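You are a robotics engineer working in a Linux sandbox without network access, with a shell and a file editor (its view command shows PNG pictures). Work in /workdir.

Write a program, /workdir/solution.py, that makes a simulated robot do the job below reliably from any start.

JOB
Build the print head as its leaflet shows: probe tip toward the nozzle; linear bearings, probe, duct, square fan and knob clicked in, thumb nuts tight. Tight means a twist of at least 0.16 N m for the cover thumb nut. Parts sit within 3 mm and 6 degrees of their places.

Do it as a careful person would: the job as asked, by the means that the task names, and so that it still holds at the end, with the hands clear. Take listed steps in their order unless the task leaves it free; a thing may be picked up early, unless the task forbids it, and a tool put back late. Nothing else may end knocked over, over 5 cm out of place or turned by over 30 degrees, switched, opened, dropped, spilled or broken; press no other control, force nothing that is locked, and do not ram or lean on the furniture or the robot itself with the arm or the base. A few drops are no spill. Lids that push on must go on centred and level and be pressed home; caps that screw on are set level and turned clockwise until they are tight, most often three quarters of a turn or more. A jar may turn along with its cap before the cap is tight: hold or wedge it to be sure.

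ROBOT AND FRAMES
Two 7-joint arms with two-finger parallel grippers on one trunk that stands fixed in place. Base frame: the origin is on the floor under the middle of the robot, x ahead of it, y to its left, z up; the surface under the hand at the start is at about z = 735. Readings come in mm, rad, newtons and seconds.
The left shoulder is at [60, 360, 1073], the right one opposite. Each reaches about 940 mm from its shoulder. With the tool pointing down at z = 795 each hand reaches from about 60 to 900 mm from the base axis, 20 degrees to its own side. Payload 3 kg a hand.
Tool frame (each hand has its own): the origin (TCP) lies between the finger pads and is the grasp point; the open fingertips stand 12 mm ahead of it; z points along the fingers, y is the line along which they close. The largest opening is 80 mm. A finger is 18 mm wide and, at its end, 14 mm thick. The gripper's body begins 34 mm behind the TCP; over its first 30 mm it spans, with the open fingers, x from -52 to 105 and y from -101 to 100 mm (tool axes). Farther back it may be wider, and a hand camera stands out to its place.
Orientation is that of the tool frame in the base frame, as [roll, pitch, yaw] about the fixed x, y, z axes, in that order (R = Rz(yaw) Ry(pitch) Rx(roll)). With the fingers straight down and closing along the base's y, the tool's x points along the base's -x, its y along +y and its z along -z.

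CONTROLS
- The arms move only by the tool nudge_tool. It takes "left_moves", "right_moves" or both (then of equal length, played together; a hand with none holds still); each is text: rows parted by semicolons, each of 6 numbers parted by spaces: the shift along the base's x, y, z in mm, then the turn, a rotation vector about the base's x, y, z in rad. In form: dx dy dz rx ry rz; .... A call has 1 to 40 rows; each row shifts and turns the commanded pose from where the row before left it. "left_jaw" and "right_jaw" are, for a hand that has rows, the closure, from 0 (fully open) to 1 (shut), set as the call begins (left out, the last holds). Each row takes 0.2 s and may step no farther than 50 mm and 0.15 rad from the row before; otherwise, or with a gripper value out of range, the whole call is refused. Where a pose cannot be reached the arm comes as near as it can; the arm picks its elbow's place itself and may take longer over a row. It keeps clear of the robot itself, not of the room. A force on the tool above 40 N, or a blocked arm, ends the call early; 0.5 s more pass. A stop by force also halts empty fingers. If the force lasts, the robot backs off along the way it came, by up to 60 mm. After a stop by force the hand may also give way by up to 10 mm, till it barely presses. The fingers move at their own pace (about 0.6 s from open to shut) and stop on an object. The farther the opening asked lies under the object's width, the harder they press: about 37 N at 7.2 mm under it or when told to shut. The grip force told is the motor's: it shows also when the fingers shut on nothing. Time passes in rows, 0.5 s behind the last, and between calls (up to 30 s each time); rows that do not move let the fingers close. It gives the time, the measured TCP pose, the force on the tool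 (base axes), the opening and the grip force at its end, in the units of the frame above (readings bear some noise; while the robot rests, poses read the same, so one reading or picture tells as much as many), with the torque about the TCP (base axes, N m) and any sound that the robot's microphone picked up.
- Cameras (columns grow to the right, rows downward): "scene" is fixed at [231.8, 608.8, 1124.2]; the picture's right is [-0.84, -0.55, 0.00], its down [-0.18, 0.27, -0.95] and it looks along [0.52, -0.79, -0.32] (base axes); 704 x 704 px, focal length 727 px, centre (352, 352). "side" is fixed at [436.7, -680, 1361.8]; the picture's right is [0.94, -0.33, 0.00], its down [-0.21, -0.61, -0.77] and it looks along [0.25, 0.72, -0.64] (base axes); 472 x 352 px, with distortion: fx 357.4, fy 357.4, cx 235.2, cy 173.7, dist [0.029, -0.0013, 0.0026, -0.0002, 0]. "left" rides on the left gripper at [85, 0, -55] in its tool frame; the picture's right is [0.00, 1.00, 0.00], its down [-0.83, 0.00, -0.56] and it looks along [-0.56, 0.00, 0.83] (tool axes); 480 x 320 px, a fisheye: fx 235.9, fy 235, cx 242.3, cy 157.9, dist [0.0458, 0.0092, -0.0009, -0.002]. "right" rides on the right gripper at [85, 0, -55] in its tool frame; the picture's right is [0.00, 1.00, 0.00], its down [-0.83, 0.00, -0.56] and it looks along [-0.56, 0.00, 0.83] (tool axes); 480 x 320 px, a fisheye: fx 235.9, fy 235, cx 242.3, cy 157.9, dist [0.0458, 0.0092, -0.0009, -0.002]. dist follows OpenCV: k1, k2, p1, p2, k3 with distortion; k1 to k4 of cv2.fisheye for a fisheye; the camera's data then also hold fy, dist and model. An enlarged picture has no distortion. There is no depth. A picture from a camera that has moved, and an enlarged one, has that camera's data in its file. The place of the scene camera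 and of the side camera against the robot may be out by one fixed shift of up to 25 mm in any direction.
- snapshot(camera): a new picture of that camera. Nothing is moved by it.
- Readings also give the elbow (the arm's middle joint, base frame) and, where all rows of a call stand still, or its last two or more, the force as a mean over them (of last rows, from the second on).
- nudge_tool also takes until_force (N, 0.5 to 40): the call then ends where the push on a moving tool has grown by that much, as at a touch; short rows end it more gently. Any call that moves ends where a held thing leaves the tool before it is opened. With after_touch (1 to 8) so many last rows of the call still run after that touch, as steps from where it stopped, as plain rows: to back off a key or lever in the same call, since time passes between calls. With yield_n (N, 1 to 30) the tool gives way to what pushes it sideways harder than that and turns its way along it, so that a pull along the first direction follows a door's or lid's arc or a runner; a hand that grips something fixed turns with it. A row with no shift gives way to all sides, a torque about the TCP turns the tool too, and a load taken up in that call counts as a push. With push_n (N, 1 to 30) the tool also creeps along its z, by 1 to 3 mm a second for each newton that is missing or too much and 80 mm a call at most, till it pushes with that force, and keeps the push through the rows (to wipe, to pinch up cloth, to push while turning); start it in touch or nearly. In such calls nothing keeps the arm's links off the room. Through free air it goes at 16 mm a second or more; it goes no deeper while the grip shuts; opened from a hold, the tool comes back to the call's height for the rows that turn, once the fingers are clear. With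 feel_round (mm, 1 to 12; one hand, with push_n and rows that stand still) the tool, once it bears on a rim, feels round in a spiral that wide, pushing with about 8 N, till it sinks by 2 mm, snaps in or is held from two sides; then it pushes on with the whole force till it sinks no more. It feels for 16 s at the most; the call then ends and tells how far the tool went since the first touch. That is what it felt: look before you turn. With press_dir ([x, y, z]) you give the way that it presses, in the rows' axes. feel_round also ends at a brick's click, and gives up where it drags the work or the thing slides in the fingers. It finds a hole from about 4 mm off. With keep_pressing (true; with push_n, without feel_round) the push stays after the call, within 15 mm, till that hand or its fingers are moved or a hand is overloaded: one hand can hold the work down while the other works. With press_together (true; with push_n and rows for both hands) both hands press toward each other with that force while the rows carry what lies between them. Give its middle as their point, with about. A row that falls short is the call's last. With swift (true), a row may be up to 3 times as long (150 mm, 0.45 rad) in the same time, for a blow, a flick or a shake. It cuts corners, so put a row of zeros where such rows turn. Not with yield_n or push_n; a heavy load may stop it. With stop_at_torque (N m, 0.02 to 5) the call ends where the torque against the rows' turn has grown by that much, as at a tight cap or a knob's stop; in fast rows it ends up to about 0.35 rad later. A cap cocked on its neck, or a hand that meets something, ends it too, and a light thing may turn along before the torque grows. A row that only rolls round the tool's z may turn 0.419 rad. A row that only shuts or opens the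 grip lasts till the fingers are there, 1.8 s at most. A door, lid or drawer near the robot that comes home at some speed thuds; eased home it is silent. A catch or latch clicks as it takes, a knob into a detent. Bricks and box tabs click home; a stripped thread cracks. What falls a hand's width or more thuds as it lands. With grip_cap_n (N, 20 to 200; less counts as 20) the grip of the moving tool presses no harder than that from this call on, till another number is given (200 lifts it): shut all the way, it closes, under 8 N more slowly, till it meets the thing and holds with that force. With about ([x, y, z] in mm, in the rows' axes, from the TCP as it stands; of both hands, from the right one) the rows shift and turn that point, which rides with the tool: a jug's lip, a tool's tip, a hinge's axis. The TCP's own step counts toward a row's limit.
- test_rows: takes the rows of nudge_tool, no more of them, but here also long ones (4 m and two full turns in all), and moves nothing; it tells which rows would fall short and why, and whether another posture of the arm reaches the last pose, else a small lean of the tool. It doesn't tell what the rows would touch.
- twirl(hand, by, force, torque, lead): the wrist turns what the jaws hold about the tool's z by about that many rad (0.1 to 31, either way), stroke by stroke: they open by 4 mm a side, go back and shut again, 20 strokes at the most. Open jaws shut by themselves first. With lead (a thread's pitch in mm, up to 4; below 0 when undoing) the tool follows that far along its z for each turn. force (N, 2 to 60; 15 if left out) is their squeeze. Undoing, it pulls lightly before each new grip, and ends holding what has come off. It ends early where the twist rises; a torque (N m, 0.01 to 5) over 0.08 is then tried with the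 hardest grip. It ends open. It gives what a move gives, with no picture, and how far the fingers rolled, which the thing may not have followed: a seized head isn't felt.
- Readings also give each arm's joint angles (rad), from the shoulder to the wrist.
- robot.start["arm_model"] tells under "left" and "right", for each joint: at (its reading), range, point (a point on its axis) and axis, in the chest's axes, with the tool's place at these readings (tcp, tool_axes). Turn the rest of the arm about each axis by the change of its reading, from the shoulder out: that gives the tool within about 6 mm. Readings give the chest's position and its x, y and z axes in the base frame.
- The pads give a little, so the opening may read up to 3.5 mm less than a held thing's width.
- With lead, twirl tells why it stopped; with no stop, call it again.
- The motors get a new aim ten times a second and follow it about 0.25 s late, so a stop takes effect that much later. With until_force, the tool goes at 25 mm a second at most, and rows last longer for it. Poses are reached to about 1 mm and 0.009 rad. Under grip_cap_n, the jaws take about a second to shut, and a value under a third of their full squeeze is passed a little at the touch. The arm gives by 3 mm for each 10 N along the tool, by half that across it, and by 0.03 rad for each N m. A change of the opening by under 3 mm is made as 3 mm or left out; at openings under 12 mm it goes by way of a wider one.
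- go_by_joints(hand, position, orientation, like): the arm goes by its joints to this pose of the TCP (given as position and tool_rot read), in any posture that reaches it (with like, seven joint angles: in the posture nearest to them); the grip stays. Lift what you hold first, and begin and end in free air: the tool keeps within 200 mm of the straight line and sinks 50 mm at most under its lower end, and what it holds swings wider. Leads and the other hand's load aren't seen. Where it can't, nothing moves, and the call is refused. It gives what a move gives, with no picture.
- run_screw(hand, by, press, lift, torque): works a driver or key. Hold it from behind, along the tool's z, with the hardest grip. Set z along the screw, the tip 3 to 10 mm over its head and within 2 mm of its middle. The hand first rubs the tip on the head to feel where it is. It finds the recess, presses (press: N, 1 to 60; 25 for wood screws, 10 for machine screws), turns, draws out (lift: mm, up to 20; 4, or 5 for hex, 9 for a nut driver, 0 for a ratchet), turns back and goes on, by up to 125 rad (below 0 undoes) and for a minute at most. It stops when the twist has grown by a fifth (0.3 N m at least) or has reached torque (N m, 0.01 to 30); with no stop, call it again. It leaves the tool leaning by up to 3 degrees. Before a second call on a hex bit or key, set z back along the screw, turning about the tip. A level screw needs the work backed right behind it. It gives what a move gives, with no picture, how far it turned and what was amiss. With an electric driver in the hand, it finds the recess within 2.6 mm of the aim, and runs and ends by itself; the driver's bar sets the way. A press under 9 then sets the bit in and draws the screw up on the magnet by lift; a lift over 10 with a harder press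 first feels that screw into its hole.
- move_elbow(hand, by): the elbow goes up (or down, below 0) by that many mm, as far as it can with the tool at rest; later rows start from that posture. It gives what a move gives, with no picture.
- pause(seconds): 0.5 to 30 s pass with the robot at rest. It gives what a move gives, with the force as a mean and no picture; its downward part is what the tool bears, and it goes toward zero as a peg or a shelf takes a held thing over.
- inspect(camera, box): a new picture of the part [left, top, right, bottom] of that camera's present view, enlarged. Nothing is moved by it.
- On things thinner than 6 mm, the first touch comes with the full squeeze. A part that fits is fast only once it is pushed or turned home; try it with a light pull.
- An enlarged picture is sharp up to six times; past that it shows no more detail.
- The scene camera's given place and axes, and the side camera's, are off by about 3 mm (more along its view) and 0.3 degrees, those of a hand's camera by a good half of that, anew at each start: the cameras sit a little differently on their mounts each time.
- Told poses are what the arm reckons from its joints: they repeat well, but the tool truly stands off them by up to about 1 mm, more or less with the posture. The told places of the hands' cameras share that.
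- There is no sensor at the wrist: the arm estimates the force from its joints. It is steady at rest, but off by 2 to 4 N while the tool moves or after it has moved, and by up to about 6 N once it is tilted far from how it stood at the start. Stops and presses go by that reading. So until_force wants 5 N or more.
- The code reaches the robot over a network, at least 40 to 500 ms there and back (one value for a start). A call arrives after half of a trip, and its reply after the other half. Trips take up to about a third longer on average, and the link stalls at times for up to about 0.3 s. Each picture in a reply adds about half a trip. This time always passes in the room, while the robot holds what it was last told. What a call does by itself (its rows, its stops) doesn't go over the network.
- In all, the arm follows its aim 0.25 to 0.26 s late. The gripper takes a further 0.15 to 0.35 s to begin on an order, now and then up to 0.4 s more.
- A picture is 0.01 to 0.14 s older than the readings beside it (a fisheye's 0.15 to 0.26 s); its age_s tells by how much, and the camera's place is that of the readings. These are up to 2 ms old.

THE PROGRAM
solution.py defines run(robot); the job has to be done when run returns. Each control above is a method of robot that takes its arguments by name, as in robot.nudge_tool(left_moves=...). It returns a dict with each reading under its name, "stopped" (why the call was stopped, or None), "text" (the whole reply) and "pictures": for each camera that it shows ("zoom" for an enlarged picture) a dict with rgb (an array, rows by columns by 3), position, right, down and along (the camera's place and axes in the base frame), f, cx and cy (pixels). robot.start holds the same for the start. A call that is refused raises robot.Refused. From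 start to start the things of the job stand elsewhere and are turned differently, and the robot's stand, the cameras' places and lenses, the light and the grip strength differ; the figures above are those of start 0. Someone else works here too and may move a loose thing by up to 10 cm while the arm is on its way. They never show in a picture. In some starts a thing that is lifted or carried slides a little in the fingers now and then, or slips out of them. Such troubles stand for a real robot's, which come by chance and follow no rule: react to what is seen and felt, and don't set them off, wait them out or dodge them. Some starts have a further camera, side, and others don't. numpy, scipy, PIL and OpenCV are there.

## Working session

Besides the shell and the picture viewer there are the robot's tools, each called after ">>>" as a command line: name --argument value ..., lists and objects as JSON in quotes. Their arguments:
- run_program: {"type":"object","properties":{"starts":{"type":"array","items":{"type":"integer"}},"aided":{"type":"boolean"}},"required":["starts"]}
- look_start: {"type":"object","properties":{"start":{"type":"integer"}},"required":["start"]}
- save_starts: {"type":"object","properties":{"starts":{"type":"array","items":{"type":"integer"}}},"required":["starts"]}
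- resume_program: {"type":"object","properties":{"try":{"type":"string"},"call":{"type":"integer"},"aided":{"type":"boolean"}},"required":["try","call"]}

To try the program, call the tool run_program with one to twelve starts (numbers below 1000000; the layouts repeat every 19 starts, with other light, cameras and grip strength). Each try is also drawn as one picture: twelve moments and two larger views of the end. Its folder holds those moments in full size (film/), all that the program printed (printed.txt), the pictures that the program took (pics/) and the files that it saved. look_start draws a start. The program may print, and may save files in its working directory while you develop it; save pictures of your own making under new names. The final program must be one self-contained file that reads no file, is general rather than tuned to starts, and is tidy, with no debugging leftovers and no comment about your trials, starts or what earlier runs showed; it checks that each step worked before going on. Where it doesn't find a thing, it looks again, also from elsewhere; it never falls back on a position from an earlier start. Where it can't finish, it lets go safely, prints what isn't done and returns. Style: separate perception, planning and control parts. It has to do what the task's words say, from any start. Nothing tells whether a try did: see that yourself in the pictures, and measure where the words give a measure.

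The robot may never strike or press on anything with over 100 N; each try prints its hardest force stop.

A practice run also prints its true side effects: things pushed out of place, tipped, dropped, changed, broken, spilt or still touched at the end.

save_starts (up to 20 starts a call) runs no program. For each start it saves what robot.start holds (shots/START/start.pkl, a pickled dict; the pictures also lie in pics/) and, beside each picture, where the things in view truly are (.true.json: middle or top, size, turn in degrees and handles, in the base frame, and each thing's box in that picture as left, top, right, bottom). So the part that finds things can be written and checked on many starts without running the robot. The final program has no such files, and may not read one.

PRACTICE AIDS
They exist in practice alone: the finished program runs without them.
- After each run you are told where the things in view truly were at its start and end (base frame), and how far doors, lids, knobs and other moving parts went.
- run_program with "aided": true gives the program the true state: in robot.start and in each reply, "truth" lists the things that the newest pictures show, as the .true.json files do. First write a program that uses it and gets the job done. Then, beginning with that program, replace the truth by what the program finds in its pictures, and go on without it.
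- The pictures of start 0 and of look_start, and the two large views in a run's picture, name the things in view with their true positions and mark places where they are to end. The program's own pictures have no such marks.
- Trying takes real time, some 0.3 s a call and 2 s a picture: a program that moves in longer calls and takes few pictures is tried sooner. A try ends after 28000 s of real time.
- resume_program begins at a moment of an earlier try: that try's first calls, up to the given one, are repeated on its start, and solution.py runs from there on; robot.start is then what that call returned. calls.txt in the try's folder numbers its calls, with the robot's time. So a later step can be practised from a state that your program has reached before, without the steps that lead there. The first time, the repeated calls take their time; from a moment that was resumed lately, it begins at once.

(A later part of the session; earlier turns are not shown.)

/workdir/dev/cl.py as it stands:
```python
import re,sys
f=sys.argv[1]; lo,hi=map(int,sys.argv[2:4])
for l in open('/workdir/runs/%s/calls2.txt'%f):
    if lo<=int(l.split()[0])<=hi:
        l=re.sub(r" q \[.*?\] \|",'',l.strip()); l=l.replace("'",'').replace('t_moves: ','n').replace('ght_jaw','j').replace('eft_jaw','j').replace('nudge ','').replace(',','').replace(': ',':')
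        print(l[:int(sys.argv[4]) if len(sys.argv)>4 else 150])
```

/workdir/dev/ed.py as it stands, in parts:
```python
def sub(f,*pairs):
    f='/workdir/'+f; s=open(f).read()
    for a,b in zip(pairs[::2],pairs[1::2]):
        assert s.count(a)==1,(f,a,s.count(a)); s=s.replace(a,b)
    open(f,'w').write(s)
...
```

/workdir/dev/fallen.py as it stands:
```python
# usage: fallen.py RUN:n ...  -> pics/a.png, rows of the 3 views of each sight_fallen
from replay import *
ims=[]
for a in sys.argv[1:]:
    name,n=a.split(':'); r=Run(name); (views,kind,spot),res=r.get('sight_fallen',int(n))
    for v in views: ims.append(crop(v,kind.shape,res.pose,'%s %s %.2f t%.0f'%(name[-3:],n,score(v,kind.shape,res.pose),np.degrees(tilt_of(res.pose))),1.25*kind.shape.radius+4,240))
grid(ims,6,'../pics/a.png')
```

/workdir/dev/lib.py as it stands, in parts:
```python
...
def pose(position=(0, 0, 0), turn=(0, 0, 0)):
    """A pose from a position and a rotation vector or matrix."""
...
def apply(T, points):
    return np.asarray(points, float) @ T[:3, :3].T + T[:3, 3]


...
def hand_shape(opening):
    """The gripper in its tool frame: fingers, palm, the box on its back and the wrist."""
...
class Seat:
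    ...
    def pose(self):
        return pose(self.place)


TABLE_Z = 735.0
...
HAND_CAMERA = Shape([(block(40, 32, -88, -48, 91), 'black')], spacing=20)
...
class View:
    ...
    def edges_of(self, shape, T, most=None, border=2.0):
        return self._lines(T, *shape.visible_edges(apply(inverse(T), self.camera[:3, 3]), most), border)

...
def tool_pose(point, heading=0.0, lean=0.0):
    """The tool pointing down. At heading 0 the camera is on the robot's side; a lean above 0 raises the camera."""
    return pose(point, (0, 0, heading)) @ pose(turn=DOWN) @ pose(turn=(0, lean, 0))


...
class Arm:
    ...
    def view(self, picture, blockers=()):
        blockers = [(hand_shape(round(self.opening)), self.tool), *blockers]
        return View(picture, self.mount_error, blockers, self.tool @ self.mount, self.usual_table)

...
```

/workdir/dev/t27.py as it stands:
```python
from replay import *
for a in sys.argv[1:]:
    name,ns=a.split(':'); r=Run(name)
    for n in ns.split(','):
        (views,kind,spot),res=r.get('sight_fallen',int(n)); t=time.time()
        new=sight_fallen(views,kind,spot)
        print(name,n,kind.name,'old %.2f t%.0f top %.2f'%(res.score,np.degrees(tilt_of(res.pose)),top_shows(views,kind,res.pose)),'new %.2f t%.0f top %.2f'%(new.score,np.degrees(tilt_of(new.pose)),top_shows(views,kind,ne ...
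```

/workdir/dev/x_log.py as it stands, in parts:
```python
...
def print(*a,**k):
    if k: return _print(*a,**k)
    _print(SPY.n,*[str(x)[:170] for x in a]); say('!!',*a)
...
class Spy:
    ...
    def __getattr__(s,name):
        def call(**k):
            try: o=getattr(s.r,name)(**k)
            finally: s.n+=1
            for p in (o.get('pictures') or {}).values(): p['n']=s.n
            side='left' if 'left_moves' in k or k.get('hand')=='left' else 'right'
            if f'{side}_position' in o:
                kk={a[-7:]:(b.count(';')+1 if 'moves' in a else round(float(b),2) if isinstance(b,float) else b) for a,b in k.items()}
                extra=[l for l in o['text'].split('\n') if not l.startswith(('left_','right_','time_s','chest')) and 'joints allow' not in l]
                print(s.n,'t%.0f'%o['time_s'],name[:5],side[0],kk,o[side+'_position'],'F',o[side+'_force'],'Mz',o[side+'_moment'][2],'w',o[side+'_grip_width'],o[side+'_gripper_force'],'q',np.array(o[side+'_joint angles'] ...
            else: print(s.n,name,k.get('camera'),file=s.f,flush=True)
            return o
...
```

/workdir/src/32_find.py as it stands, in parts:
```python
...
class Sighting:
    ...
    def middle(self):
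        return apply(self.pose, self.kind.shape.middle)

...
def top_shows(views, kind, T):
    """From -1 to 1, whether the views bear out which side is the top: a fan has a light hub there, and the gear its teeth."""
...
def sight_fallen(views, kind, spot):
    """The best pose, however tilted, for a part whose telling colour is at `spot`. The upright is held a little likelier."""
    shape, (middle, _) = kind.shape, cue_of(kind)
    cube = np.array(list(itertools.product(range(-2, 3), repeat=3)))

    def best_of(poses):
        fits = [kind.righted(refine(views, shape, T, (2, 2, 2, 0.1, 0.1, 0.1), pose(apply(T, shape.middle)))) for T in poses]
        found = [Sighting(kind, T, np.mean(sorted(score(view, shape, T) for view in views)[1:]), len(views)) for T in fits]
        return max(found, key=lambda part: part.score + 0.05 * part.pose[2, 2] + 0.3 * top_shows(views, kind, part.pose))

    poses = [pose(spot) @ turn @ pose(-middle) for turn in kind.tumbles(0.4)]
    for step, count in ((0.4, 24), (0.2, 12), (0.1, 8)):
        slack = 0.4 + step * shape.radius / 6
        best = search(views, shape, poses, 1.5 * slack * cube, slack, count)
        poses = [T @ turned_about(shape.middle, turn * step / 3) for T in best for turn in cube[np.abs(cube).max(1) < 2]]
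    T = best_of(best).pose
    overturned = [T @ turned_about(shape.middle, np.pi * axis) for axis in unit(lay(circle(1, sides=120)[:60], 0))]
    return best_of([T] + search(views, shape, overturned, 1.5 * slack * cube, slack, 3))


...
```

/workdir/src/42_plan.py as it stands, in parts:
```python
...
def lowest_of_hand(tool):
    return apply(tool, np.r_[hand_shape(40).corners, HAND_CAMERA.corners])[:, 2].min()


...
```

```bash
cd /workdir && f(){ echo "--- $1"; awk -v a=$2 -v b=$3 '$1>=a && $1<=b' runs/$1/log.txt | grep "sight_fallen\|way \|!!\|lower 7" | cut -c1-130; }; f 031_start8 90 225; f 031_start4 330 337;  f 031_start4 410 431; f 031_start4 515 540; grep -n "40 N\|above" runs/031_start8/calls2.txt | cut -c1-300; cd dev; python3 cl.py 031_start8 105 120 150
```

```text
--- 031_start8
103 sight_fallen extruder body 0.90 [526.  185.3 731.9] tilt 180
103 way left [507.4 207.8 748.9] lean -0.45 > 1.30 open 54 cost 5.8 tilt after 80 [558.7 234.2 811.5]
110 lower 7 True [ 0.9 -0.8 14. ] []
131 sight_fallen extruder body 0.88 [555.9 223.1 783.5] tilt 100
131 way left [556.9 226.5 818.2] lean -0.45 > 1.05 open 53 cost 0.9 tilt after 14 [559.5 236.  761.5]
140 lower 7 False [0.2 0.3 1.3] []
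159 sight_fallen extruder body 0.84 [548.  206.  731.5] tilt 179
159 way left [559.5 232.8 748.9] lean -0.45 > 1.30 open 55 cost 5.9 tilt after 79 [558.9 234.6 811.4]
166 lower 7 True [ 1.5  0.8 16.8] []
170 !! Trying again: the extruder body does not lie upright yet
187 sight_fallen extruder body 0.91 [532.7 233.7 745.4] tilt 140
187 way left [523.8 267.6 748.9] lean -0.45 > 1.30 open 56 cost 7.0 tilt after 75 [559.1 219.3 818.7]
194 lower 7 True [ 0.4 -0.4 14. ] []
213 sight_fallen extruder body 0.92 [553.9 206.7 731.9] tilt 180
213 way left [588.9 210.3 748.9] lean -0.45 > 1.30 open 54 cost 5.4 tilt after 80 [558.2 232.8 817.4]
222 lower 7 True [-0.1 -0.1 15.7] []
--- 031_start4
334 sight_fallen extruder body 0.87 [343.4 105.6 733. ] tilt 179
334 way left [364.1 126.2 748.9] lean -0.45 > 1.30 open 52 cost 5.4 tilt after 80 [370.9 109.1 811.7]
337 !! FLIP extruder body staged [99, 179] FAILED the fingers missed the extruder body
--- 031_start4
416 sight_fallen extruder body 0.89 [312.1 159.3 733.2] tilt 176
431 sight_fallen extruder body 0.91 [313.4 159.7 741.6] tilt 3
431 !! FLIP extruder body staged [176] righted from 416 in 0
431 way right [604.5 184.  749.6] lean -0.45 > 1.00 open 36 cost 9.7 tilt after 97 [459.1 261.9 756.8]
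--- 031_start4
523 sight_fallen thumb nut 0.84 [459.3 261.3 741.7] tilt 179
540 sight_fallen thumb nut 0.77 [459.2 261.1 737.3] tilt 3
540 !! FLIP thumb nut staged [2, 88, 179] righted from 523 in 0
660:660 t2038 nudge r {'l_force': 8, 't_moves': 35} [385.0, -83.4, 749.9] F [1.6, 0.9, -0.5] Mz 0.02 w 36.0 0.1 q [ 0.8  0.4 -0.1 -2.6] | stops so far: 1, the hardest at 40 N stopped in row 35 (right hand): the force on the tool passed its limit at 40 N (the readings are from after the stop); the co
661:661 t2040 nudge r {'ght_jaw': 1.0, 't_moves': 1} [385.0, -83.4, 749.9] F [1.6, 0.9, -0.5] Mz 0.02 w 21.2 41.3 q [ 0.8  0.4 -0.1 -2.6] | stops so far: 1, the hardest at 40 N
662:662 t2042 nudge r {'t_moves': 9} [384.7, -83.6, 775.3] F [2.4, 0.7, -1.8] Mz 0.02 w 21.2 41.0 q [ 0.8  0.4 -0.1 -2.6] | stops so far: 1, the hardest at 40 N
663:663 t2048 nudge r {'t_moves': 28} [481.6, -109.0, 781.6] F [3.6, -0.4, -1.9] Mz 0.06 w 21.2 41.2 q [ 0.7  0.9 -0.5  0.2] | stops so far: 1, the hardest at 40 N
664:664 t2052 nudge r {'l_force': 7, 't_moves': 14} [481.2, -108.2, 755.5] F [2.7, -0.1, 0.0] Mz 0.03 w 21.2 41.2 q [ 0.7  0.9 -0.4  0.2] | stops so far: 1, the hardest at 40 N
665:665 t2053 nudge r {'ght_jaw': 0.42, 't_moves': 1} [481.2, -107.9, 755.8] F [3.2, -0.3, -0.6] Mz 0.03 w 46.1 0.0 q [ 0.7  0.9 -0.4  0.2] | stops so far: 1, the hardest at 40 N
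666:666 t2055 nudge r {'t_moves': 6} [515.8, -122.7, 790.5] F [3.0, 0.1, -2.0] Mz 0.06 w 46.1 0.1 q [ 0.7  0.9 -0.5  0.2] | stops so far: 1, the hardest at 40 N
667:667 t2057 nudge r {'t_moves': 5} [516.1, -122.2, 860.0] F [2.9, -2.0, -1.7] Mz -0.21 w 46.1 0.0 q [ 0.7  0.8 -0.5  0.3] | stops so far: 1, the hardest at 40 N
668:668 t2060 nudge r {'t_moves': 10} [516.1, -122.6, 859.9] F [-0.3, 2.1, 0.5] Mz 0.02 w 46.1 0.2 q [ 1.3  0.4 -0.8  0.5] | stops so far: 1, the hardest at 40 N
669:669 t2061 move_ r {'hand': 'right', 'by': 300} [516.0, -122.7, 859.6] F [-0.9, 1.4, -0.3] Mz -0.09 w 46.1 0.1 q [ 1.2  0.3 -0.6  0.6] | right hand out of reach, approached as far as the arm can: row 1 stops so far: 1, the hardest at 40 N
670:670 t2064 nudge r {'t_moves': 10} [458.6, -1.8, 1019.8] F [0.8, 0.1, -0.2] Mz -0.09 w 46.1 0.0 q [ 1.2  0.2 -0.5 -0.1] | stops so far: 1, the hardest at 40 N
672:672 t2067 nudge r {'t_moves': 10} [378.8, -71.8, 966.4] F [0.5, 2.1, -0.9] Mz -0.04 w 46.1 0.1 q [ 1.2 -0.2 -0.5  1.2] | stops so far: 1, the hardest at 40 N
674:674 t2068 move_ r {'hand': 'right', 'by': 300} [378.7, -72.4, 966.4] F [0.6, 2.0, -1.3] Mz -0.18 w 46.1 0.0 q [ 1.2 -0.2 -0.5  1.2] | right hand out of reach, approached as far as the arm can: row 1 stops so far: 1, the hardest at 40 N
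675:675 t2072 nudge r {'t_moves': 16} [494.3, -206.7, 966.7] F [-0.6, 1.1, -1.8] Mz -0.08 w 46.1 0.0 q [ 1.4 -0.2 -1.1 -1.2] | stops so far: 1, the hardest at 40 N
677:677 t2076 nudge r {'t_moves': 13} [538.3, -68.9, 978.3] F [1.2, -2.1, -1.9] Mz -0.24 w 46.1 0.1 q [ 1.2  0.9 -0.9 -0.3] | stops so far: 1, the hardest at 40 N
679:679 t2079 move_ r {'hand': 'right', 'by': 300} [538.6, -69.1, 978.1] F [2.3, -1.0, -1.7] Mz -0.17 w 46.1 0.1 q [ 0.7  0.6 -0.2 -0.1] | right hand out of reach, approached as far as the arm can: row 1 stops so far: 1, the hardest at 40 N
680:680 t2082 nudge r {'t_moves': 11} [358.7, -67.5, 956.2] F [-0.4, 0.9, -0.5] Mz -0.07 w 46.1 0.1 q [ 0.9 -0.2 -0.1  1.1] | stops so far: 1, the hardest at 40 N
682:682 t2086 nudge r {'t_moves': 16} [478.8, -196.3, 955.9] F [-0.4, 2.2, -1.0] Mz -0.13 w 46.1 0.0 q [ 0.9 -0.1 -0.5 -1.4] | stops so far: 1, the hardest at 40 N
684:684 t2090 nudge r {'t_moves': 13} [518.2, -57.4, 967.4] F [2.8, 0.3, -1.3] Mz -0.12 w 46.1 0.1 q [ 1.   0.7 -0.5 -0.2] | stops so far: 1, the hardest at 40 N
686:686 t2102 nudge r {'t_moves': 1} [518.2, -57.6, 967.3] F [2.9, 0.1, -1.1] Mz -0.1 w 46.1 0.0 q [ 1.   0.7 -0.5 -0.2] | stops so far: 1, the hardest at 40 N
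687:687 t2106 nudge r {'ght_jaw': 0.0, 't_moves': 13} [351.4, -568.4, 1042.7] F [-0.4, 0.9, 0.4] Mz -0.05 w 80.0 0.0 q [ 0.4 -0.9 -0.9  0.3] | stops so far: 1, the hardest at 40 N
688:688 t2110 nudge l {'eft_jaw': 0.55, 't_moves': 16} [455.0, -94.0, 849.3] F [0.1, -0.5, 0.6] Mz 0.14 w 36.0 0.0 q [ 1.   0.5 -0.1 -1. ] | stops so far: 1, the hardest at 40 N
689:689 t2117 nudge l {'l_force': 8, 't_moves': 35} [455.0, -94.3, 750.1] F [0.7, -1.0, 0.0] Mz 0.24 w 36.0 0.0 q [ 0.6  0.8  0.4 -1.4] | stops so far: 1, the hardest at 40 N
690:690 t2119 nudge l {'eft_jaw': 1.0, 't_moves': 1} [455.0, -94.3, 750.1] F [0.6, -1.0, 0.2] Mz 0.21 w 21.5 41.1 q [ 0.6  0.8  0.4 -1.4] | stops so far: 1, the hardest at 40 N
691:691 t2121 nudge l {'t_moves': 9} [455.4, -94.3, 775.3] F [-0.3, -1.2, -0.3] Mz 0.04 w 21.5 40.9 q [ 0.7  0.7  0.3 -1.4] | stops so far: 1, the hardest at 40 N
692:692 t2125 nudge l {'t_moves': 16} [470.5, -110.0, 784.0] F [0.6, 0.8, -1.8] Mz 0.12 w 21.5 41.1 q [ 1.9  1.3 -1.  -1.2] | stops so far: 1, the hardest at 40 N
693:693 t2126 nudge l {'t_moves': 1} [469.2, -109.9, 784.0] F [0.8, 0.7, -1.7] Mz 0.13 w 21.5 41.1 q [ 1.9  1.3 -1.  -1.2] | stops so far: 1, the hardest at 40 N
694:694 t2130 nudge l {'l_force': 7, 't_moves': 14} [469.3, -110.1, 756.6] F [0.5, 0.7, -1.0] Mz 0.08 w 21.5 40.6 q [ 1.8  1.3 -0.9 -1.1] | stops so far: 1, the hardest at 40 N
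695:695 t2131 nudge l {'eft_jaw': 0.42, 't_moves': 1} [469.9, -110.1, 758.0] F [0.0, 0.6, -0.8] Mz 0.08 w 46.4 0.0 q [ 1.8  1.3 -0.9 -1.1] | stops so far: 1, the hardest at 40 N
696:696 t2133 nudge l {'t_moves': 6} [442.2, -137.7, 792.1] F [0.5, 0.2, -1.4] Mz 0.06 w 46.4 0.0 q [ 1.9  1.3 -1.  -1.2] | stops so far: 1, the hardest at 40 N
697:697 t2134 nudge l {'t_moves': 5} [443.0, -137.2, 861.2] F [0.3, 0.4, -0.9] Mz -0.01 w 46.4 0.0 q [ 2.   1.1 -1.  -1.2] | stops so far: 1, the hardest at 40 N
698:698 t2137 nudge l {'t_moves': 10} [442.5, -137.5, 861.4] F [-0.2, 0.4, -0.5] Mz 0.08 w 46.4 0.1 q [ 1.5  0.6 -0.6 -1.8] | stops so far: 1, the hardest at 40 N
699:699 t2138 nudge l {'t_moves': 1} [442.3, -137.5, 865.8] F [-0.3, 0.2, -1.4] Mz 0.03 w 46.4 0.0 q [ 1.5  0.6 -0.6 -1.8] | stops so far: 1, the hardest at 40 N
700:700 t2140 move_ l {'hand': 'left', 'by': 300} [442.5, -137.0, 866.1] F [-0.1, 0.1, -0.5] Mz 0.14 w 46.4 0.1 q [ 1.2  0.5 -0.3 -1.6] | left hand out of reach, approached as far as the arm can: row 1 stops so far: 1, the hardest at 40 N
701:701 t2145 nudge l {'eft_jaw': 0.0, 't_moves': 20} [350.3, 571.0, 1042.1] F [0.3, -0.1, -0.9] Mz 0.15 w 80.0 0.1 q [ 0.1 -0.7 -0.7  0.1] | stops so far: 1, the hardest at 40 N
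702:702 t2147 move_ r {'hand': 'right', 'by': 300} [351.7, -568.6, 1043.0] F [1.0, 2.0, 0.8] Mz -0.14 w 80.0 0.1 q [-0.4 -0.6 -0.2 -0.2] | right hand out of reach, approached as far as the arm can: row 1 stops so far: 1, the hardest at 40 N
703:703 t2151 nudge r {'t_moves': 13} [455.8, -3.6, 1019.5] F [0.4, 0.4, -2.6] Mz -0.12 w 80.0 0.0 q [0.2 0.2 0.6 0.1] | stops so far: 1, the hardest at 40 N
705:705 t2153 move_ r {'hand': 'right', 'by': 300} [455.6, -3.7, 1019.6] F [0.4, 0.3, -2.4] Mz -0.1 w 80.0 0.2 q [0.2 0.2 0.6 0.1] | right hand out of reach, approached as far as the arm can: row 1 stops so far: 1, the hardest at 40 N
706:706 t2156 nudge r {'t_moves': 10} [378.5, -70.0, 967.0] F [0.6, 0.9, 1.0] Mz -0.08 w 80.0 0.0 q [ 0.2 -0.2  0.6  1. ] | stops so far: 1, the hardest at 40 N
708:708 t2157 move_ r {'hand': 'right', 'by': 300} [378.5, -69.9, 967.0] F [0.6, 0.9, 1.0] Mz -0.08 w 80.0 0.1 q [ 0.2 -0.2  0.6  1. ] | right hand out of reach, approached as far as the arm can: row 1 stops so far: 1, the hardest at 40 N
709:709 t2161 nudge r {'t_moves': 16} [493.8, -204.2, 966.7] F [-0.1, 1.7, 0.3] Mz -0.13 w 80.0 0.1 q [ 0.2 -0.1  0.1 -1.4] | stops so far: 1, the hardest at 40 N
711:711 t2165 nudge r {'t_moves': 13} [536.6, -66.9, 978.1] F [2.8, -0.4, -0.7] Mz -0.21 w 80.0 0.1 q [0.5 0.6 0.1 0. ] | stops so far: 1, the hardest at 40 N
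713:713 t2169 nudge r {'t_moves': 11} [387.5, -69.2, 961.4] F [0.1, 0.5, -1.4] Mz -0.1 w 80.0 0.1 q [ 0.6 -0.2  0.2  1.1] | stops so far: 1, the hardest at 40 N
715:715 t2173 nudge r {'t_moves': 16} [500.6, -203.4, 961.6] F [-0.5, 1.7, 0.2] Mz -0.08 w 80.0 0.0 q [ 0.5 -0.1 -0.2 -1.4] | stops so far: 1, the hardest at 40 N
717:717 t2177 nudge r {'t_moves': 13} [545.7, -66.8, 973.7] F [2.5, -0.1, -1.1] Mz -0.18 w 80.0 0.1 q [ 0.7  0.7 -0.2 -0.1] | stops so far: 1, the hardest at 40 N
719:719 t2192 nudge r {'ght_jaw': 0.54, 't_moves': 20} [486.1, -102.3, 850.2] F [3.3, 0.2, -0.6] Mz -0.08 w 37.7 0.1 q [ 0.2  0.4  0.2 -2.6] | stops so far: 1, the hardest at 40 N
720:720 t2199 nudge r {'l_force': 8, 't_moves': 34} [486.1, -102.8, 750.3] F [2.6, -0.7, -0.8] Mz -0.09 w 37.7 0.1 q [ 0.3  0.6  0.2 -2.6] | stops so far: 1, the hardest at 40 N
721:721 t2201 nudge r {'ght_jaw': 1.0, 't_moves': 1} [486.0, -102.8, 750.1] F [2.5, -0.7, -0.9] Mz -0.1 w 21.2 41.0 q [ 0.3  0.6  0.2 -2.6] | stops so far: 1, the hardest at 40 N
722:722 t2203 nudge r {'t_moves': 9} [486.5, -103.3, 775.8] F [2.3, -1.1, -1.5] Mz -0.08 w 21.2 40.6 q [ 0.2  0.6  0.2 -2.6] | stops so far: 1, the hardest at 40 N
723:723 t2209 nudge r {'t_moves': 26} [495.7, -102.9, 778.0] F [3.2, -1.1, 0.5] Mz -0.18 w 21.2 41.4 q [ 0.6  0.9 -0.2  0.2] | stops so far: 1, the hardest at 40 N
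724:724 t2213 nudge r {'l_force': 7, 't_moves': 14} [496.3, -103.2, 751.5] F [3.6, -1.3, -1.5] Mz -0.08 w 21.2 41.0 q [ 0.6  1.  -0.2  0.1] | stops so far: 1, the hardest at 40 N
725:725 t2214 nudge r {'ght_jaw': 0.41, 't_moves': 1} [496.2, -103.2, 752.7] F [3.5, -1.1, -1.8] Mz -0.03 w 47.0 0.1 q [ 0.6  1.  -0.2  0.1] | stops so far: 1, the hardest at 40 N
726:726 t2216 nudge r {'t_moves': 6} [532.4, -104.0, 788.6] F [3.5, -0.2, -2.5] Mz -0.07 w 47.0 0.0 q [ 0.6  1.  -0.2  0.2] | stops so far: 1, the hardest at 40 N
727:727 t2218 nudge r {'t_moves': 5} [532.3, -104.0, 858.7] F [3.0, -0.6, -2.5] Mz -0.26 w 47.0 0.1 q [ 0.6  0.8 -0.2  0.2] | stops so far: 1, the hardest at 40 N
728:728 t2220 nudge r {'t_moves': 10} [532.7, -103.5, 859.8] F [0.2, 1.4, -0.2] Mz -0.2 w 47.0 0.0 q [ 0.9  0.3 -0.4  0.3] | stops so far: 1, the hardest at 40 N
729:729 t2223 nudge r {'t_moves': 7} [457.5, -1.0, 1019.5] F [1.6, 1.4, -1.1] Mz -0.1 w 47.0 0.1 q [ 1.   0.2 -0.3 -0. ] | stops so far: 1, the hardest at 40 N
731:731 t2226 nudge r {'t_moves': 10} [394.1, -66.4, 966.4] F [0.9, 0.9, 0.1] Mz -0.07 w 47.0 0.0 q [ 1.1 -0.2 -0.3  1.1] | stops so far: 1, the hardest at 40 N
733:733 t2230 nudge r {'t_moves': 16} [507.0, -203.1, 966.2] F [0.0, 0.6, -1.7] Mz -0.04 w 47.0 0.0 q [ 1.  -0.1 -0.7 -1.4] | stops so far: 1, the hardest at 40 N
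735:735 t2234 nudge r {'t_moves': 13} [552.6, -65.9, 978.1] F [4.3, -0.6, -2.1] Mz -0.18 w 47.0 0.0 q [ 1.   0.8 -0.6 -0.2] | stops so far: 1, the hardest at 40 N
737:737 t2237 move_ r {'hand': 'right', 'by': 300} [553.1, -66.5, 977.7] F [4.1, -0.9, -1.5] Mz -0.28 w 47.0 0.0 q [ 0.7  0.7 -0.2 -0.1] | right hand out of reach, approached as far as the arm can: row 1 stops so far: 1, the hardest at 40 N
738:738 t2240 nudge r {'t_moves': 11} [405.1, -66.0, 956.6] F [1.6, 0.9, -1.6] Mz -0.03 w 47.0 0.1 q [ 0.9 -0.1 -0.2  1.1] | stops so far: 1, the hardest at 40 N
740:740 t2244 nudge r {'t_moves': 16} [517.4, -203.9, 956.3] F [0.9, 0.9, -0.8] Mz -0.09 w 47.0 0.1 q [ 0.8 -0.  -0.5 -1.4] | stops so far: 1, the hardest at 40 N
742:742 t2248 nudge r {'t_moves': 13} [563.5, -67.1, 967.7] F [2.7, -1.1, -0.8] Mz -0.25 w 47.0 0.3 q [ 0.9  0.8 -0.5 -0.2] | stops so far: 1, the hardest at 40 N
744:744 t2258 nudge r {'t_moves': 5} [457.3, -2.7, 1020.7] F [2.0, 0.4, -1.9] Mz -0.13 w 47.0 0.1 q [ 1.2  0.2 -0.5 -0.1] | stops so far: 1, the hardest at 40 N
746:746 t2260 move_ r {'hand': 'right', 'by': 300} [457.1, -2.6, 1020.6] F [1.7, 0.2, -1.6] Mz -0.08 w 47.0 0.1 q [ 1.2  0.2 -0.5 -0.1] | right hand out of reach, approached as far as the arm can: row 1 stops so far: 1, the hardest at 40 N
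747:747 t2263 nudge r {'t_moves': 10} [392.9, -68.1, 966.8] F [0.0, 0.9, -0.5] Mz -0.1 w 47.0 0.1 q [ 1.2 -0.2 -0.5  1.2] | stops so far: 1, the hardest at 40 N
749:749 t2267 nudge r {'t_moves': 16} [506.6, -204.2, 967.1] F [0.9, 1.1, -1.2] Mz -0.05 w 47.0 0.1 q [ 1.4 -0.1 -1.  -1.3] | stops so far: 1, the hardest at 40 N
751:751 t2271 nudge r {'t_moves': 13} [552.4, -65.7, 978.6] F [1.7, -1.3, -2.8] Mz -0.22 w 47.0 0.0 q [ 1.1  0.9 -0.9 -0.3] | stops so far: 1, the hardest at 40 N
753:753 t2273 move_ r {'hand': 'right', 'by': 300} [552.1, -66.1, 978.4] F [2.3, -0.3, -2.4] Mz -0.18 w 47.0 0.0 q [ 0.8  0.7 -0.4 -0.1] | right hand out of reach, approached as far as the arm can: row 1 stops so far: 1, the hardest at 40 N
754:754 t2276 nudge r {'t_moves': 11} [405.4, -66.5, 955.2] F [1.2, -0.1, -0.6] Mz -0.15 w 47.0 0.1 q [ 1.2 -0.1 -0.5  1.1] | stops so far: 1, the hardest at 40 N
756:756 t2281 nudge r {'t_moves': 16} [517.8, -202.9, 955.7] F [-0.4, 1.1, -0.7] Mz -0.01 w 47.0 0.0 q [ 1.1 -0.  -0.8 -1.4] | stops so far: 1, the hardest at 40 N
758:758 t2284 nudge r {'t_moves': 13} [564.9, -67.3, 966.2] F [3.3, -0.7, -0.7] Mz -0.25 w 47.0 0.1 q [ 1.   0.9 -0.8 -0.3] | stops so far: 1, the hardest at 40 N
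760:760 t2296 move_ r {'hand': 'right', 'by': 300} [564.6, -66.7, 966.7] F [3.3, -0.5, -2.0] Mz -0.23 w 47.0 0.0 q [ 0.8  0.8 -0.4 -0.2] | right hand out of reach, approached as far as the arm can: row 1 stops so far: 1, the hardest at 40 N
761:761 t2298 nudge r {'ght_jaw': 0.54, 't_moves': 6} [507.7, -101.9, 850.6] F [3.0, -0.7, -1.3] Mz -0.08 w 36.0 0.0 q [ 0.8  0.7 -0.5  0.1] | stops so far: 1, the hardest at 40 N
762:762 t2306 nudge r {'l_force': 8, 't_moves': 35} [508.9, -102.3, 749.6] F [0.8, -0.6, 2.6] Mz 0.15 w 36.0 0.0 q [ 0.8  0.9 -0.4  0.1] | stops so far: 1, the hardest at 40 N
763:763 t2307 nudge r {'ght_jaw': 1.0, 't_moves': 1} [509.5, -102.5, 749.5] F [1.5, -0.9, 5.3] Mz 0.03 w 20.9 41.0 q [ 0.8  0.9 -0.4  0.1] | stops so far: 1, the hardest at 40 N
764:764 t2310 nudge r {'t_moves': 9} [508.8, -102.8, 773.4] F [1.8, 0.0, -3.2] Mz -0.08 w 0.0 32.1 q [ 0.8  0.9 -0.4  0.1] | stops so far: 1, the hardest at 40 N stopped in row 9 (right hand): the held thing left the tool; the commanded pose is now the measured one
765:765 t2311 nudge r {'ght_jaw': 0.93, 't_moves': 1} [508.9, -102.5, 774.2] F [1.9, -0.4, -3.3] Mz -0.23 w 6.1 0.0 q [ 0.8  0.9 -0.4  0.1] | stops so far: 1, the hardest at 40 N
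766:766 t2313 nudge r {'t_moves': 6} [508.5, -102.7, 855.0] F [3.8, 0.6, -3.5] Mz -0.12 w 6.1 0.0 q [ 0.8  0.7 -0.5  0.1] | stops so far: 1, the hardest at 40 N
767:767 t2316 nudge r {'t_moves': 9} [457.4, -1.2, 1019.6] F [0.7, -0.5, -1.6] Mz -0.15 w 6.1 0.1 q [ 1.1  0.2 -0.4 -0.1] | stops so far: 1, the hardest at 40 N
769:769 t2319 nudge r {'t_moves': 10} [406.3, -65.6, 966.1] F [1.0, 1.1, -2.1] Mz -0.14 w 6.1 0.1 q [ 1.1 -0.1 -0.4  1.1] | stops so far: 1, the hardest at 40 N
771:771 t2324 nudge r {'t_moves': 16} [518.8, -203.5, 966.5] F [0.8, 1.3, -1.2] Mz -0.18 w 6.1 0.1 q [ 1.1 -0.1 -0.8 -1.4] | stops so far: 1, the hardest at 40 N
773:773 t2327 nudge r {'t_moves': 13} [564.9, -67.6, 978.3] F [1.2, -1.0, -2.4] Mz -0.17 w 6.1 0.1 q [ 1.   0.9 -0.7 -0.3] | stops so far: 1, the hardest at 40 N
775:775 t2330 move_ r {'hand': 'right', 'by': 300} [565.4, -67.3, 978.2] F [3.4, -0.9, -1.2] Mz -0.17 w 6.1 0.1 q [ 0.8  0.8 -0.4 -0.2] | right hand out of reach, approached as far as the arm can: row 1 stops so far: 1, the hardest at 40 N
776:776 t2332 nudge r {'t_moves': 11} [411.7, -64.6, 956.1] F [-0.1, 2.3, -1.0] Mz -0.09 w 6.1 0.0 q [ 1.2 -0.1 -0.5  1.1] | stops so far: 1, the hardest at 40 N
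778:778 t2337 nudge r {'t_moves': 16} [524.5, -202.8, 956.4] F [-0.2, 0.0, -0.8] Mz 0.0 w 6.1 0.0 q [ 1.1 -0.  -0.7 -1.4] | stops so far: 1, the hardest at 40 N
780:780 t2340 nudge r {'t_moves': 13} [572.6, -66.3, 968.2] F [2.3, -1.6, -1.3] Mz -0.28 w 6.1 0.0 q [ 1.   0.9 -0.7 -0.3] | stops so far: 1, the hardest at 40 N
782:782 t2352 move_ r {'hand': 'right', 'by': 300} [572.7, -66.5, 967.8] F [2.9, 0.2, -2.2] Mz -0.17 w 6.1 0.2 q [ 0.8  0.8 -0.5 -0.2] | right hand out of reach, approached as far as the arm can: row 1 stops so far: 1, the hardest at 40 N
783:783 t2356 nudge r {'ght_jaw': 0.54, 't_moves': 12} [503.2, -106.0, 850.4] F [-1.0, 0.3, -2.0] Mz -0.16 w 37.1 0.1 q [ 0.4  0.3  0.3 -0.7] | stops so far: 1, the hardest at 40 N
784:784 t2364 nudge r {'l_force': 8, 't_moves': 35} [502.7, -105.1, 749.6] F [-1.9, 1.2, 0.2] Mz -0.14 w 37.1 0.1 q [ 0.2  0.7  0.5 -0.7] | stops so far: 1, the hardest at 40 N stopped in row 35 (right hand)
785:785 t2365 nudge r {'ght_jaw': 1.0, 't_moves': 1} [502.8, -105.1, 749.6] F [-1.9, 1.3, 0.2] Mz -0.15 w 21.2 41.4 q [ 0.2  0.7  0.5 -0.7] | stops so far: 1, the hardest at 40 N
786:786 t2368 nudge r {'t_moves': 9} [503.1, -105.5, 774.9] F [-1.2, 2.2, -1.9] Mz -0.21 w 21.2 41.2 q [ 0.2  0.6  0.5 -0.7] | stops so far: 1, the hardest at 40 N
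787:787 t2371 nudge r {'t_moves': 14} [510.7, -103.9, 778.0] F [2.1, -1.1, -2.1] Mz -0.22 w 21.2 40.5 q [ 0.6  0.9 -0.2  0.2] | stops so far: 1, the hardest at 40 N
788:788 t2375 nudge r {'l_force': 7, 't_moves': 15} [511.4, -104.1, 752.8] F [2.5, 0.6, -1.0] Mz -0.07 w 21.2 41.3 q [ 0.6  0.9 -0.2  0.1] | stops so far: 1, the hardest at 40 N stopped in row 15 (right hand)
789:789 t2377 nudge r {'ght_jaw': 0.42, 't_moves': 1} [511.1, -104.1, 753.6] F [2.4, 0.8, -1.8] Mz 0.0 w 47.0 0.0 q [ 0.6  0.9 -0.2  0.1] | stops so far: 1, the hardest at 40 N
790:790 t2379 nudge r {'t_moves': 6} [546.9, -104.1, 791.3] F [2.6, 0.2, -1.4] Mz -0.07 w 47.0 0.1 q [ 0.5  1.  -0.2  0.2] | stops so far: 1, the hardest at 40 N
791:791 t2380 nudge r {'t_moves': 5} [546.4, -103.9, 860.4] F [3.4, -1.0, -3.3] Mz -0.03 w 47.0 0.1 q [ 0.5  0.8 -0.2  0.2] | stops so far: 1, the hardest at 40 N
792:792 t2383 nudge r {'t_moves': 9} [546.1, -104.1, 860.3] F [0.8, 0.4, -1.2] Mz -0.05 w 47.0 0.1 q [ 0.9  0.4 -0.4  0.3] | stops so far: 1, the hardest at 40 N
793:793 t2385 nudge r {'t_moves': 7} [458.1, -0.8, 1019.9] F [1.3, 0.4, -0.9] Mz -0.08 w 47.0 0.0 q [ 1.   0.2 -0.2 -0. ] | stops so far: 1, the hardest at 40 N
795:795 t2389 nudge r {'t_moves': 10} [409.3, -67.1, 966.5] F [0.6, 0.8, -1.7] Mz -0.03 w 47.0 0.0 q [ 0.9 -0.1 -0.2  1.1] | stops so far: 1, the hardest at 40 N
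797:797 t2393 nudge r {'t_moves': 16} [521.7, -205.1, 966.9] F [-1.3, 2.1, -1.4] Mz -0.15 w 47.0 0.0 q [ 0.8 -0.  -0.5 -1.4] | stops so far: 1, the hardest at 40 N
799:799 t2397 nudge r {'t_moves': 13} [568.6, -68.0, 978.2] F [2.5, -0.2, -1.1] Mz -0.26 w 47.0 0.0 q [ 0.8  0.8 -0.4 -0.2] | stops so far: 1, the hardest at 40 N
801:801 t2401 nudge r {'t_moves': 11} [423.7, -60.3, 955.7] F [2.5, 0.1, -0.6] Mz -0.04 w 47.0 0.1 q [ 1.3 -0.1 -0.6  1.1] | stops so far: 1, the hardest at 40 N
803:803 t2405 nudge r {'t_moves': 16} [534.4, -198.6, 956.5] F [-1.1, 0.3, -0.5] Mz -0.11 w 47.0 0.0 q [ 1.1  0.  -0.8 -1.4] | stops so far: 1, the hardest at 40 N
805:805 t2408 nudge r {'t_moves': 13} [583.0, -61.7, 968.5] F [1.7, 0.3, -1.1] Mz -0.07 w 47.0 0.0 q [ 0.9  0.9 -0.7 -0.2] | stops so far: 1, the hardest at 40 N
807:807 t2418 nudge r {'t_moves': 1} [582.8, -61.4, 968.2] F [1.8, 0.5, -1.3] Mz -0.09 w 47.0 0.1 q [ 0.9  0.9 -0.7 -0.2] | stops so far: 1, the hardest at 40 N
808:808 t2420 move_ r {'hand': 'right', 'by': 300} [582.9, -61.9, 967.9] F [1.8, 0.0, -1.5] Mz -0.08 w 47.0 0.0 q [ 0.7  0.8 -0.2 -0.1] | right hand out of reach, approached as far as the arm can: row 1 stops so far: 1, the hardest at 40 N
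809:809 t2423 nudge r {'ght_jaw': 0.0, 't_moves': 13} [349.8, -570.0, 1043.7] F [-0.6, 1.6, -1.2] Mz -0.23 w 80.0 0.1 q [ 0.1 -0.7 -0.7  0.1] | stops so far: 1, the hardest at 40 N
105 t243 l {j:0.32 n12} [507.9 207.6 850.6] F [0.7 -2.3 0.7] Mz 0.18 w 54.2 0.1
106 t251 l {l_force:8 n35} [507.2 207.5 749.9] F [0.9 -2.5 4.8] Mz 0.1 w 53.9 0.1
107 t252 l {j:1.0 n1} [507.4 208.0 749.9] F [1.4 -2.1 5.5] Mz 0.02 w 37.1 40.6
108 t255 l {n9} [507.3 207.9 773.2] F [0.9 -0.1 -1.1] Mz 0.05 w 37.1 41.4
109 t260 l {n20} [559.2 233.5 834.9] F [1.8 -1.9 1.3] Mz -0.31 w 37.1 40.5
110 t263 l {l_force:7 n20} [559.6 233.4 813.5] F [1.9 -2.0 3.1] Mz -0.14 w 37.1 41.0 stopped in row 15 (left hand)
111 t265 l {j:0.2 n1} [559.1 234.1 814.3] F [2.2 -2.2 2.4] Mz -0.29 w 64.1 0.0
112 t266 l {n5} [575.2 274.0 836.3] F [1.4 -3.1 2.7] Mz -0.34 w 64.1 0.1
113 t268 l {n2} [575.7 273.9 866.7] F [2.4 -2.1 2.6] Mz -0.28 w 64.1 0.1
114 t271 l {n13} [575.5 273.9 865.9] F [0.8 -0.2 0.1] Mz 0.06 w 64.1 0.0
115 t275 l {n15} [453.4 58.5 1020.9] F [1.2 1.1 -0.6] Mz 0.01 w 64.1 0.0
116 inspect left
117 t278 l {n11} [466.7 153.6 967.9] F [1.5 -0.5 -0.5] Mz 0.0 w 64.1 0.1
118 inspect left
119 t283 l {n16} [542.6 314.1 967.8] F [0.9 -0.5 -1.0] Mz 0.01 w 64.1 0.0
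120 inspect left
```

```bash
cd /workdir/dev && python3 - <<'E'
from ed import *
sub('src/32_find.py',"""    def best_of(poses):
""","""    def merit(part):
        sunk = max(0.0, TABLE_Z - 1 - apply(part.pose, shape.corners)[:, 2].min())
        edges = sum(len(view.edges_of(shape, part.pose)[0]) for view in views)
        return part.score + 0.2 * np.log(1 + edges) + 0.02 * part.pose[2, 2] + 0.3 * top_shows(views, kind, part.pose) - 0.04 * sunk

    def best_of(poses):
""","key=lambda part: part.score + 0.05 * part.pose[2, 2] + 0.3 * top_shows(views, kind, part.pose))","key=merit)",
" The upright is held a little likelier.","")
sub('src/42_plan.py',"return apply(tool, np.r_[hand_shape(40).corners, HAND_CAMERA.corners])[:, 2].min()",
"return min(apply(tool, hand_shape(40).corners)[:, 2].min(), apply(tool, HAND_CAMERA.corners)[:, 2].min() - 1)")
sub('dev/x_log.py',"'time_s','chest'))","'time_s','chest','stops so far'))")
sub('dev/t27.py',"'%.0fs'%(time.time()-t)","'z %.0f %.0f'%(res.middle[2],new.middle[2])")
E
cd ..; dev/build.sh dev/x_log.py; cd dev; python3 - <<'E'
from common import *
T=tool_pose((0,0,0),0,-0.45); print(apply(T,hand_shape(40).corners)[:,2].min(),[round(apply(T,p)[:,2].min(),1) for p,_ in hand_shape(40).solids],apply(T,HAND_CAMERA.corners)[:,2].min())
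E
(python3 t27.py 031_start8:103,131,159,187 031_start4:416,431,523,540 027_start41:421 026_start11:242 > /tmp/a.txt &  python3 t27.py 030_start4:433,543 027_start54:652,677 027_start56:540,565,595 026_start12:167 029_start3:345,510 027_start55:91 > /tmp/b.txt; wait; cat /tmp/a.txt /tmp/b.txt | sed 's/ top 0.00//g')
```

```text
-13.415158432899505 [np.float64(-13.4), np.float64(1.5), np.float64(-13.4), np.float64(1.5), np.float64(23.2), np.float64(51.4), np.float64(61.3)] -5.059713373418065
031_start8 103 extruder body old 0.90 t180 new 0.62 t0 z 732 737
031_start8 131 extruder body old 0.88 t100 new 0.88 t100 z 784 784
031_start8 159 extruder body old 0.84 t179 new 0.82 t179 z 731 731
031_start8 187 extruder body old 0.91 t140 new 0.91 t140 z 745 745
031_start4 416 extruder body old 0.89 t176 new 0.41 t3 z 733 744
031_start4 431 extruder body old 0.91 t3 new 0.91 t3 z 742 742
031_start4 523 thumb nut old 0.84 t179 new 0.84 t179 z 742 742
031_start4 540 thumb nut old 0.77 t3 new 0.82 t178 z 737 742
027_start41 421 thumb nut old 0.86 t1 new 0.86 t1 z 741 741
026_start11 242 duct old 0.87 t1 new 0.87 t1 z 754 754
030_start4 433 extruder body old 0.90 t179 new 0.90 t179 z 745 745
030_start4 543 extruder body old 0.93 t179 new 0.93 t179 z 744 744
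027_start54 652 knob old 0.98 t175 new 0.86 t5 z 738 741
027_start54 677 knob old 0.99 t173 new 0.94 t175 z 740 740
027_start56 540 thumb nut old 0.84 t178 new 0.82 t178 z 742 742
027_start56 565 thumb nut old 0.85 t1 new 0.84 t2 z 741 741
027_start56 595 thumb nut old 0.80 t7 new 0.77 t7 z 740 741
026_start12 167 duct old 0.89 t89 new 0.85 t88 z 744 743
029_start3 345 duct old 0.84 t168 new 0.83 t167 z 742 742
029_start3 510 duct old 0.89 t1 new 0.89 t1 z 747 747
027_start55 91 probe old 0.59 t7 new 0.59 t7 z 743 743
```

```bash
cd /workdir/dev && grep -h "sight_fallen knob" ../runs/030_start4/log.txt ../runs/030_start8/log.txt ../runs/029_start{3,7,10}/log.txt | awk '{printf "%s %s %s t%s | ", $1,$4,$(NF-2),$NF}'; python3 fallen.py 027_start54:652 027_start54:677 031_start8:159 031_start4:540 030_start4:$(grep "sight_fallen knob" ../runs/030_start4/log.txt | head -1 | cut -d' ' -f1) 030_start4:$(grep "sight_fallen knob" ../runs/030_start4/log.txt | tail -1 | cut -d' ' -f1)
```

```text
195 0.96 ] t176 | 211 1.00 739.9] t175 | 239 0.94 747.6] t92 | 263 0.95 ] t1 | 230 0.98 739.1] t176 | 248 0.99 739.2] t175 | 272 0.97 739.4] t0 | 94 1.00 739.2] t175 | 110 1.00 739.6] t174 | 135 0.98 740.5] t0 | 227 0.97 ] t173 | 243 0.99 739.6] t179 | 267 0.93 ] t5 | 452 0.99 740.3] t179 | 467 0.99 740.1] t179 | 496 0.93 740.4] t3 | 
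```

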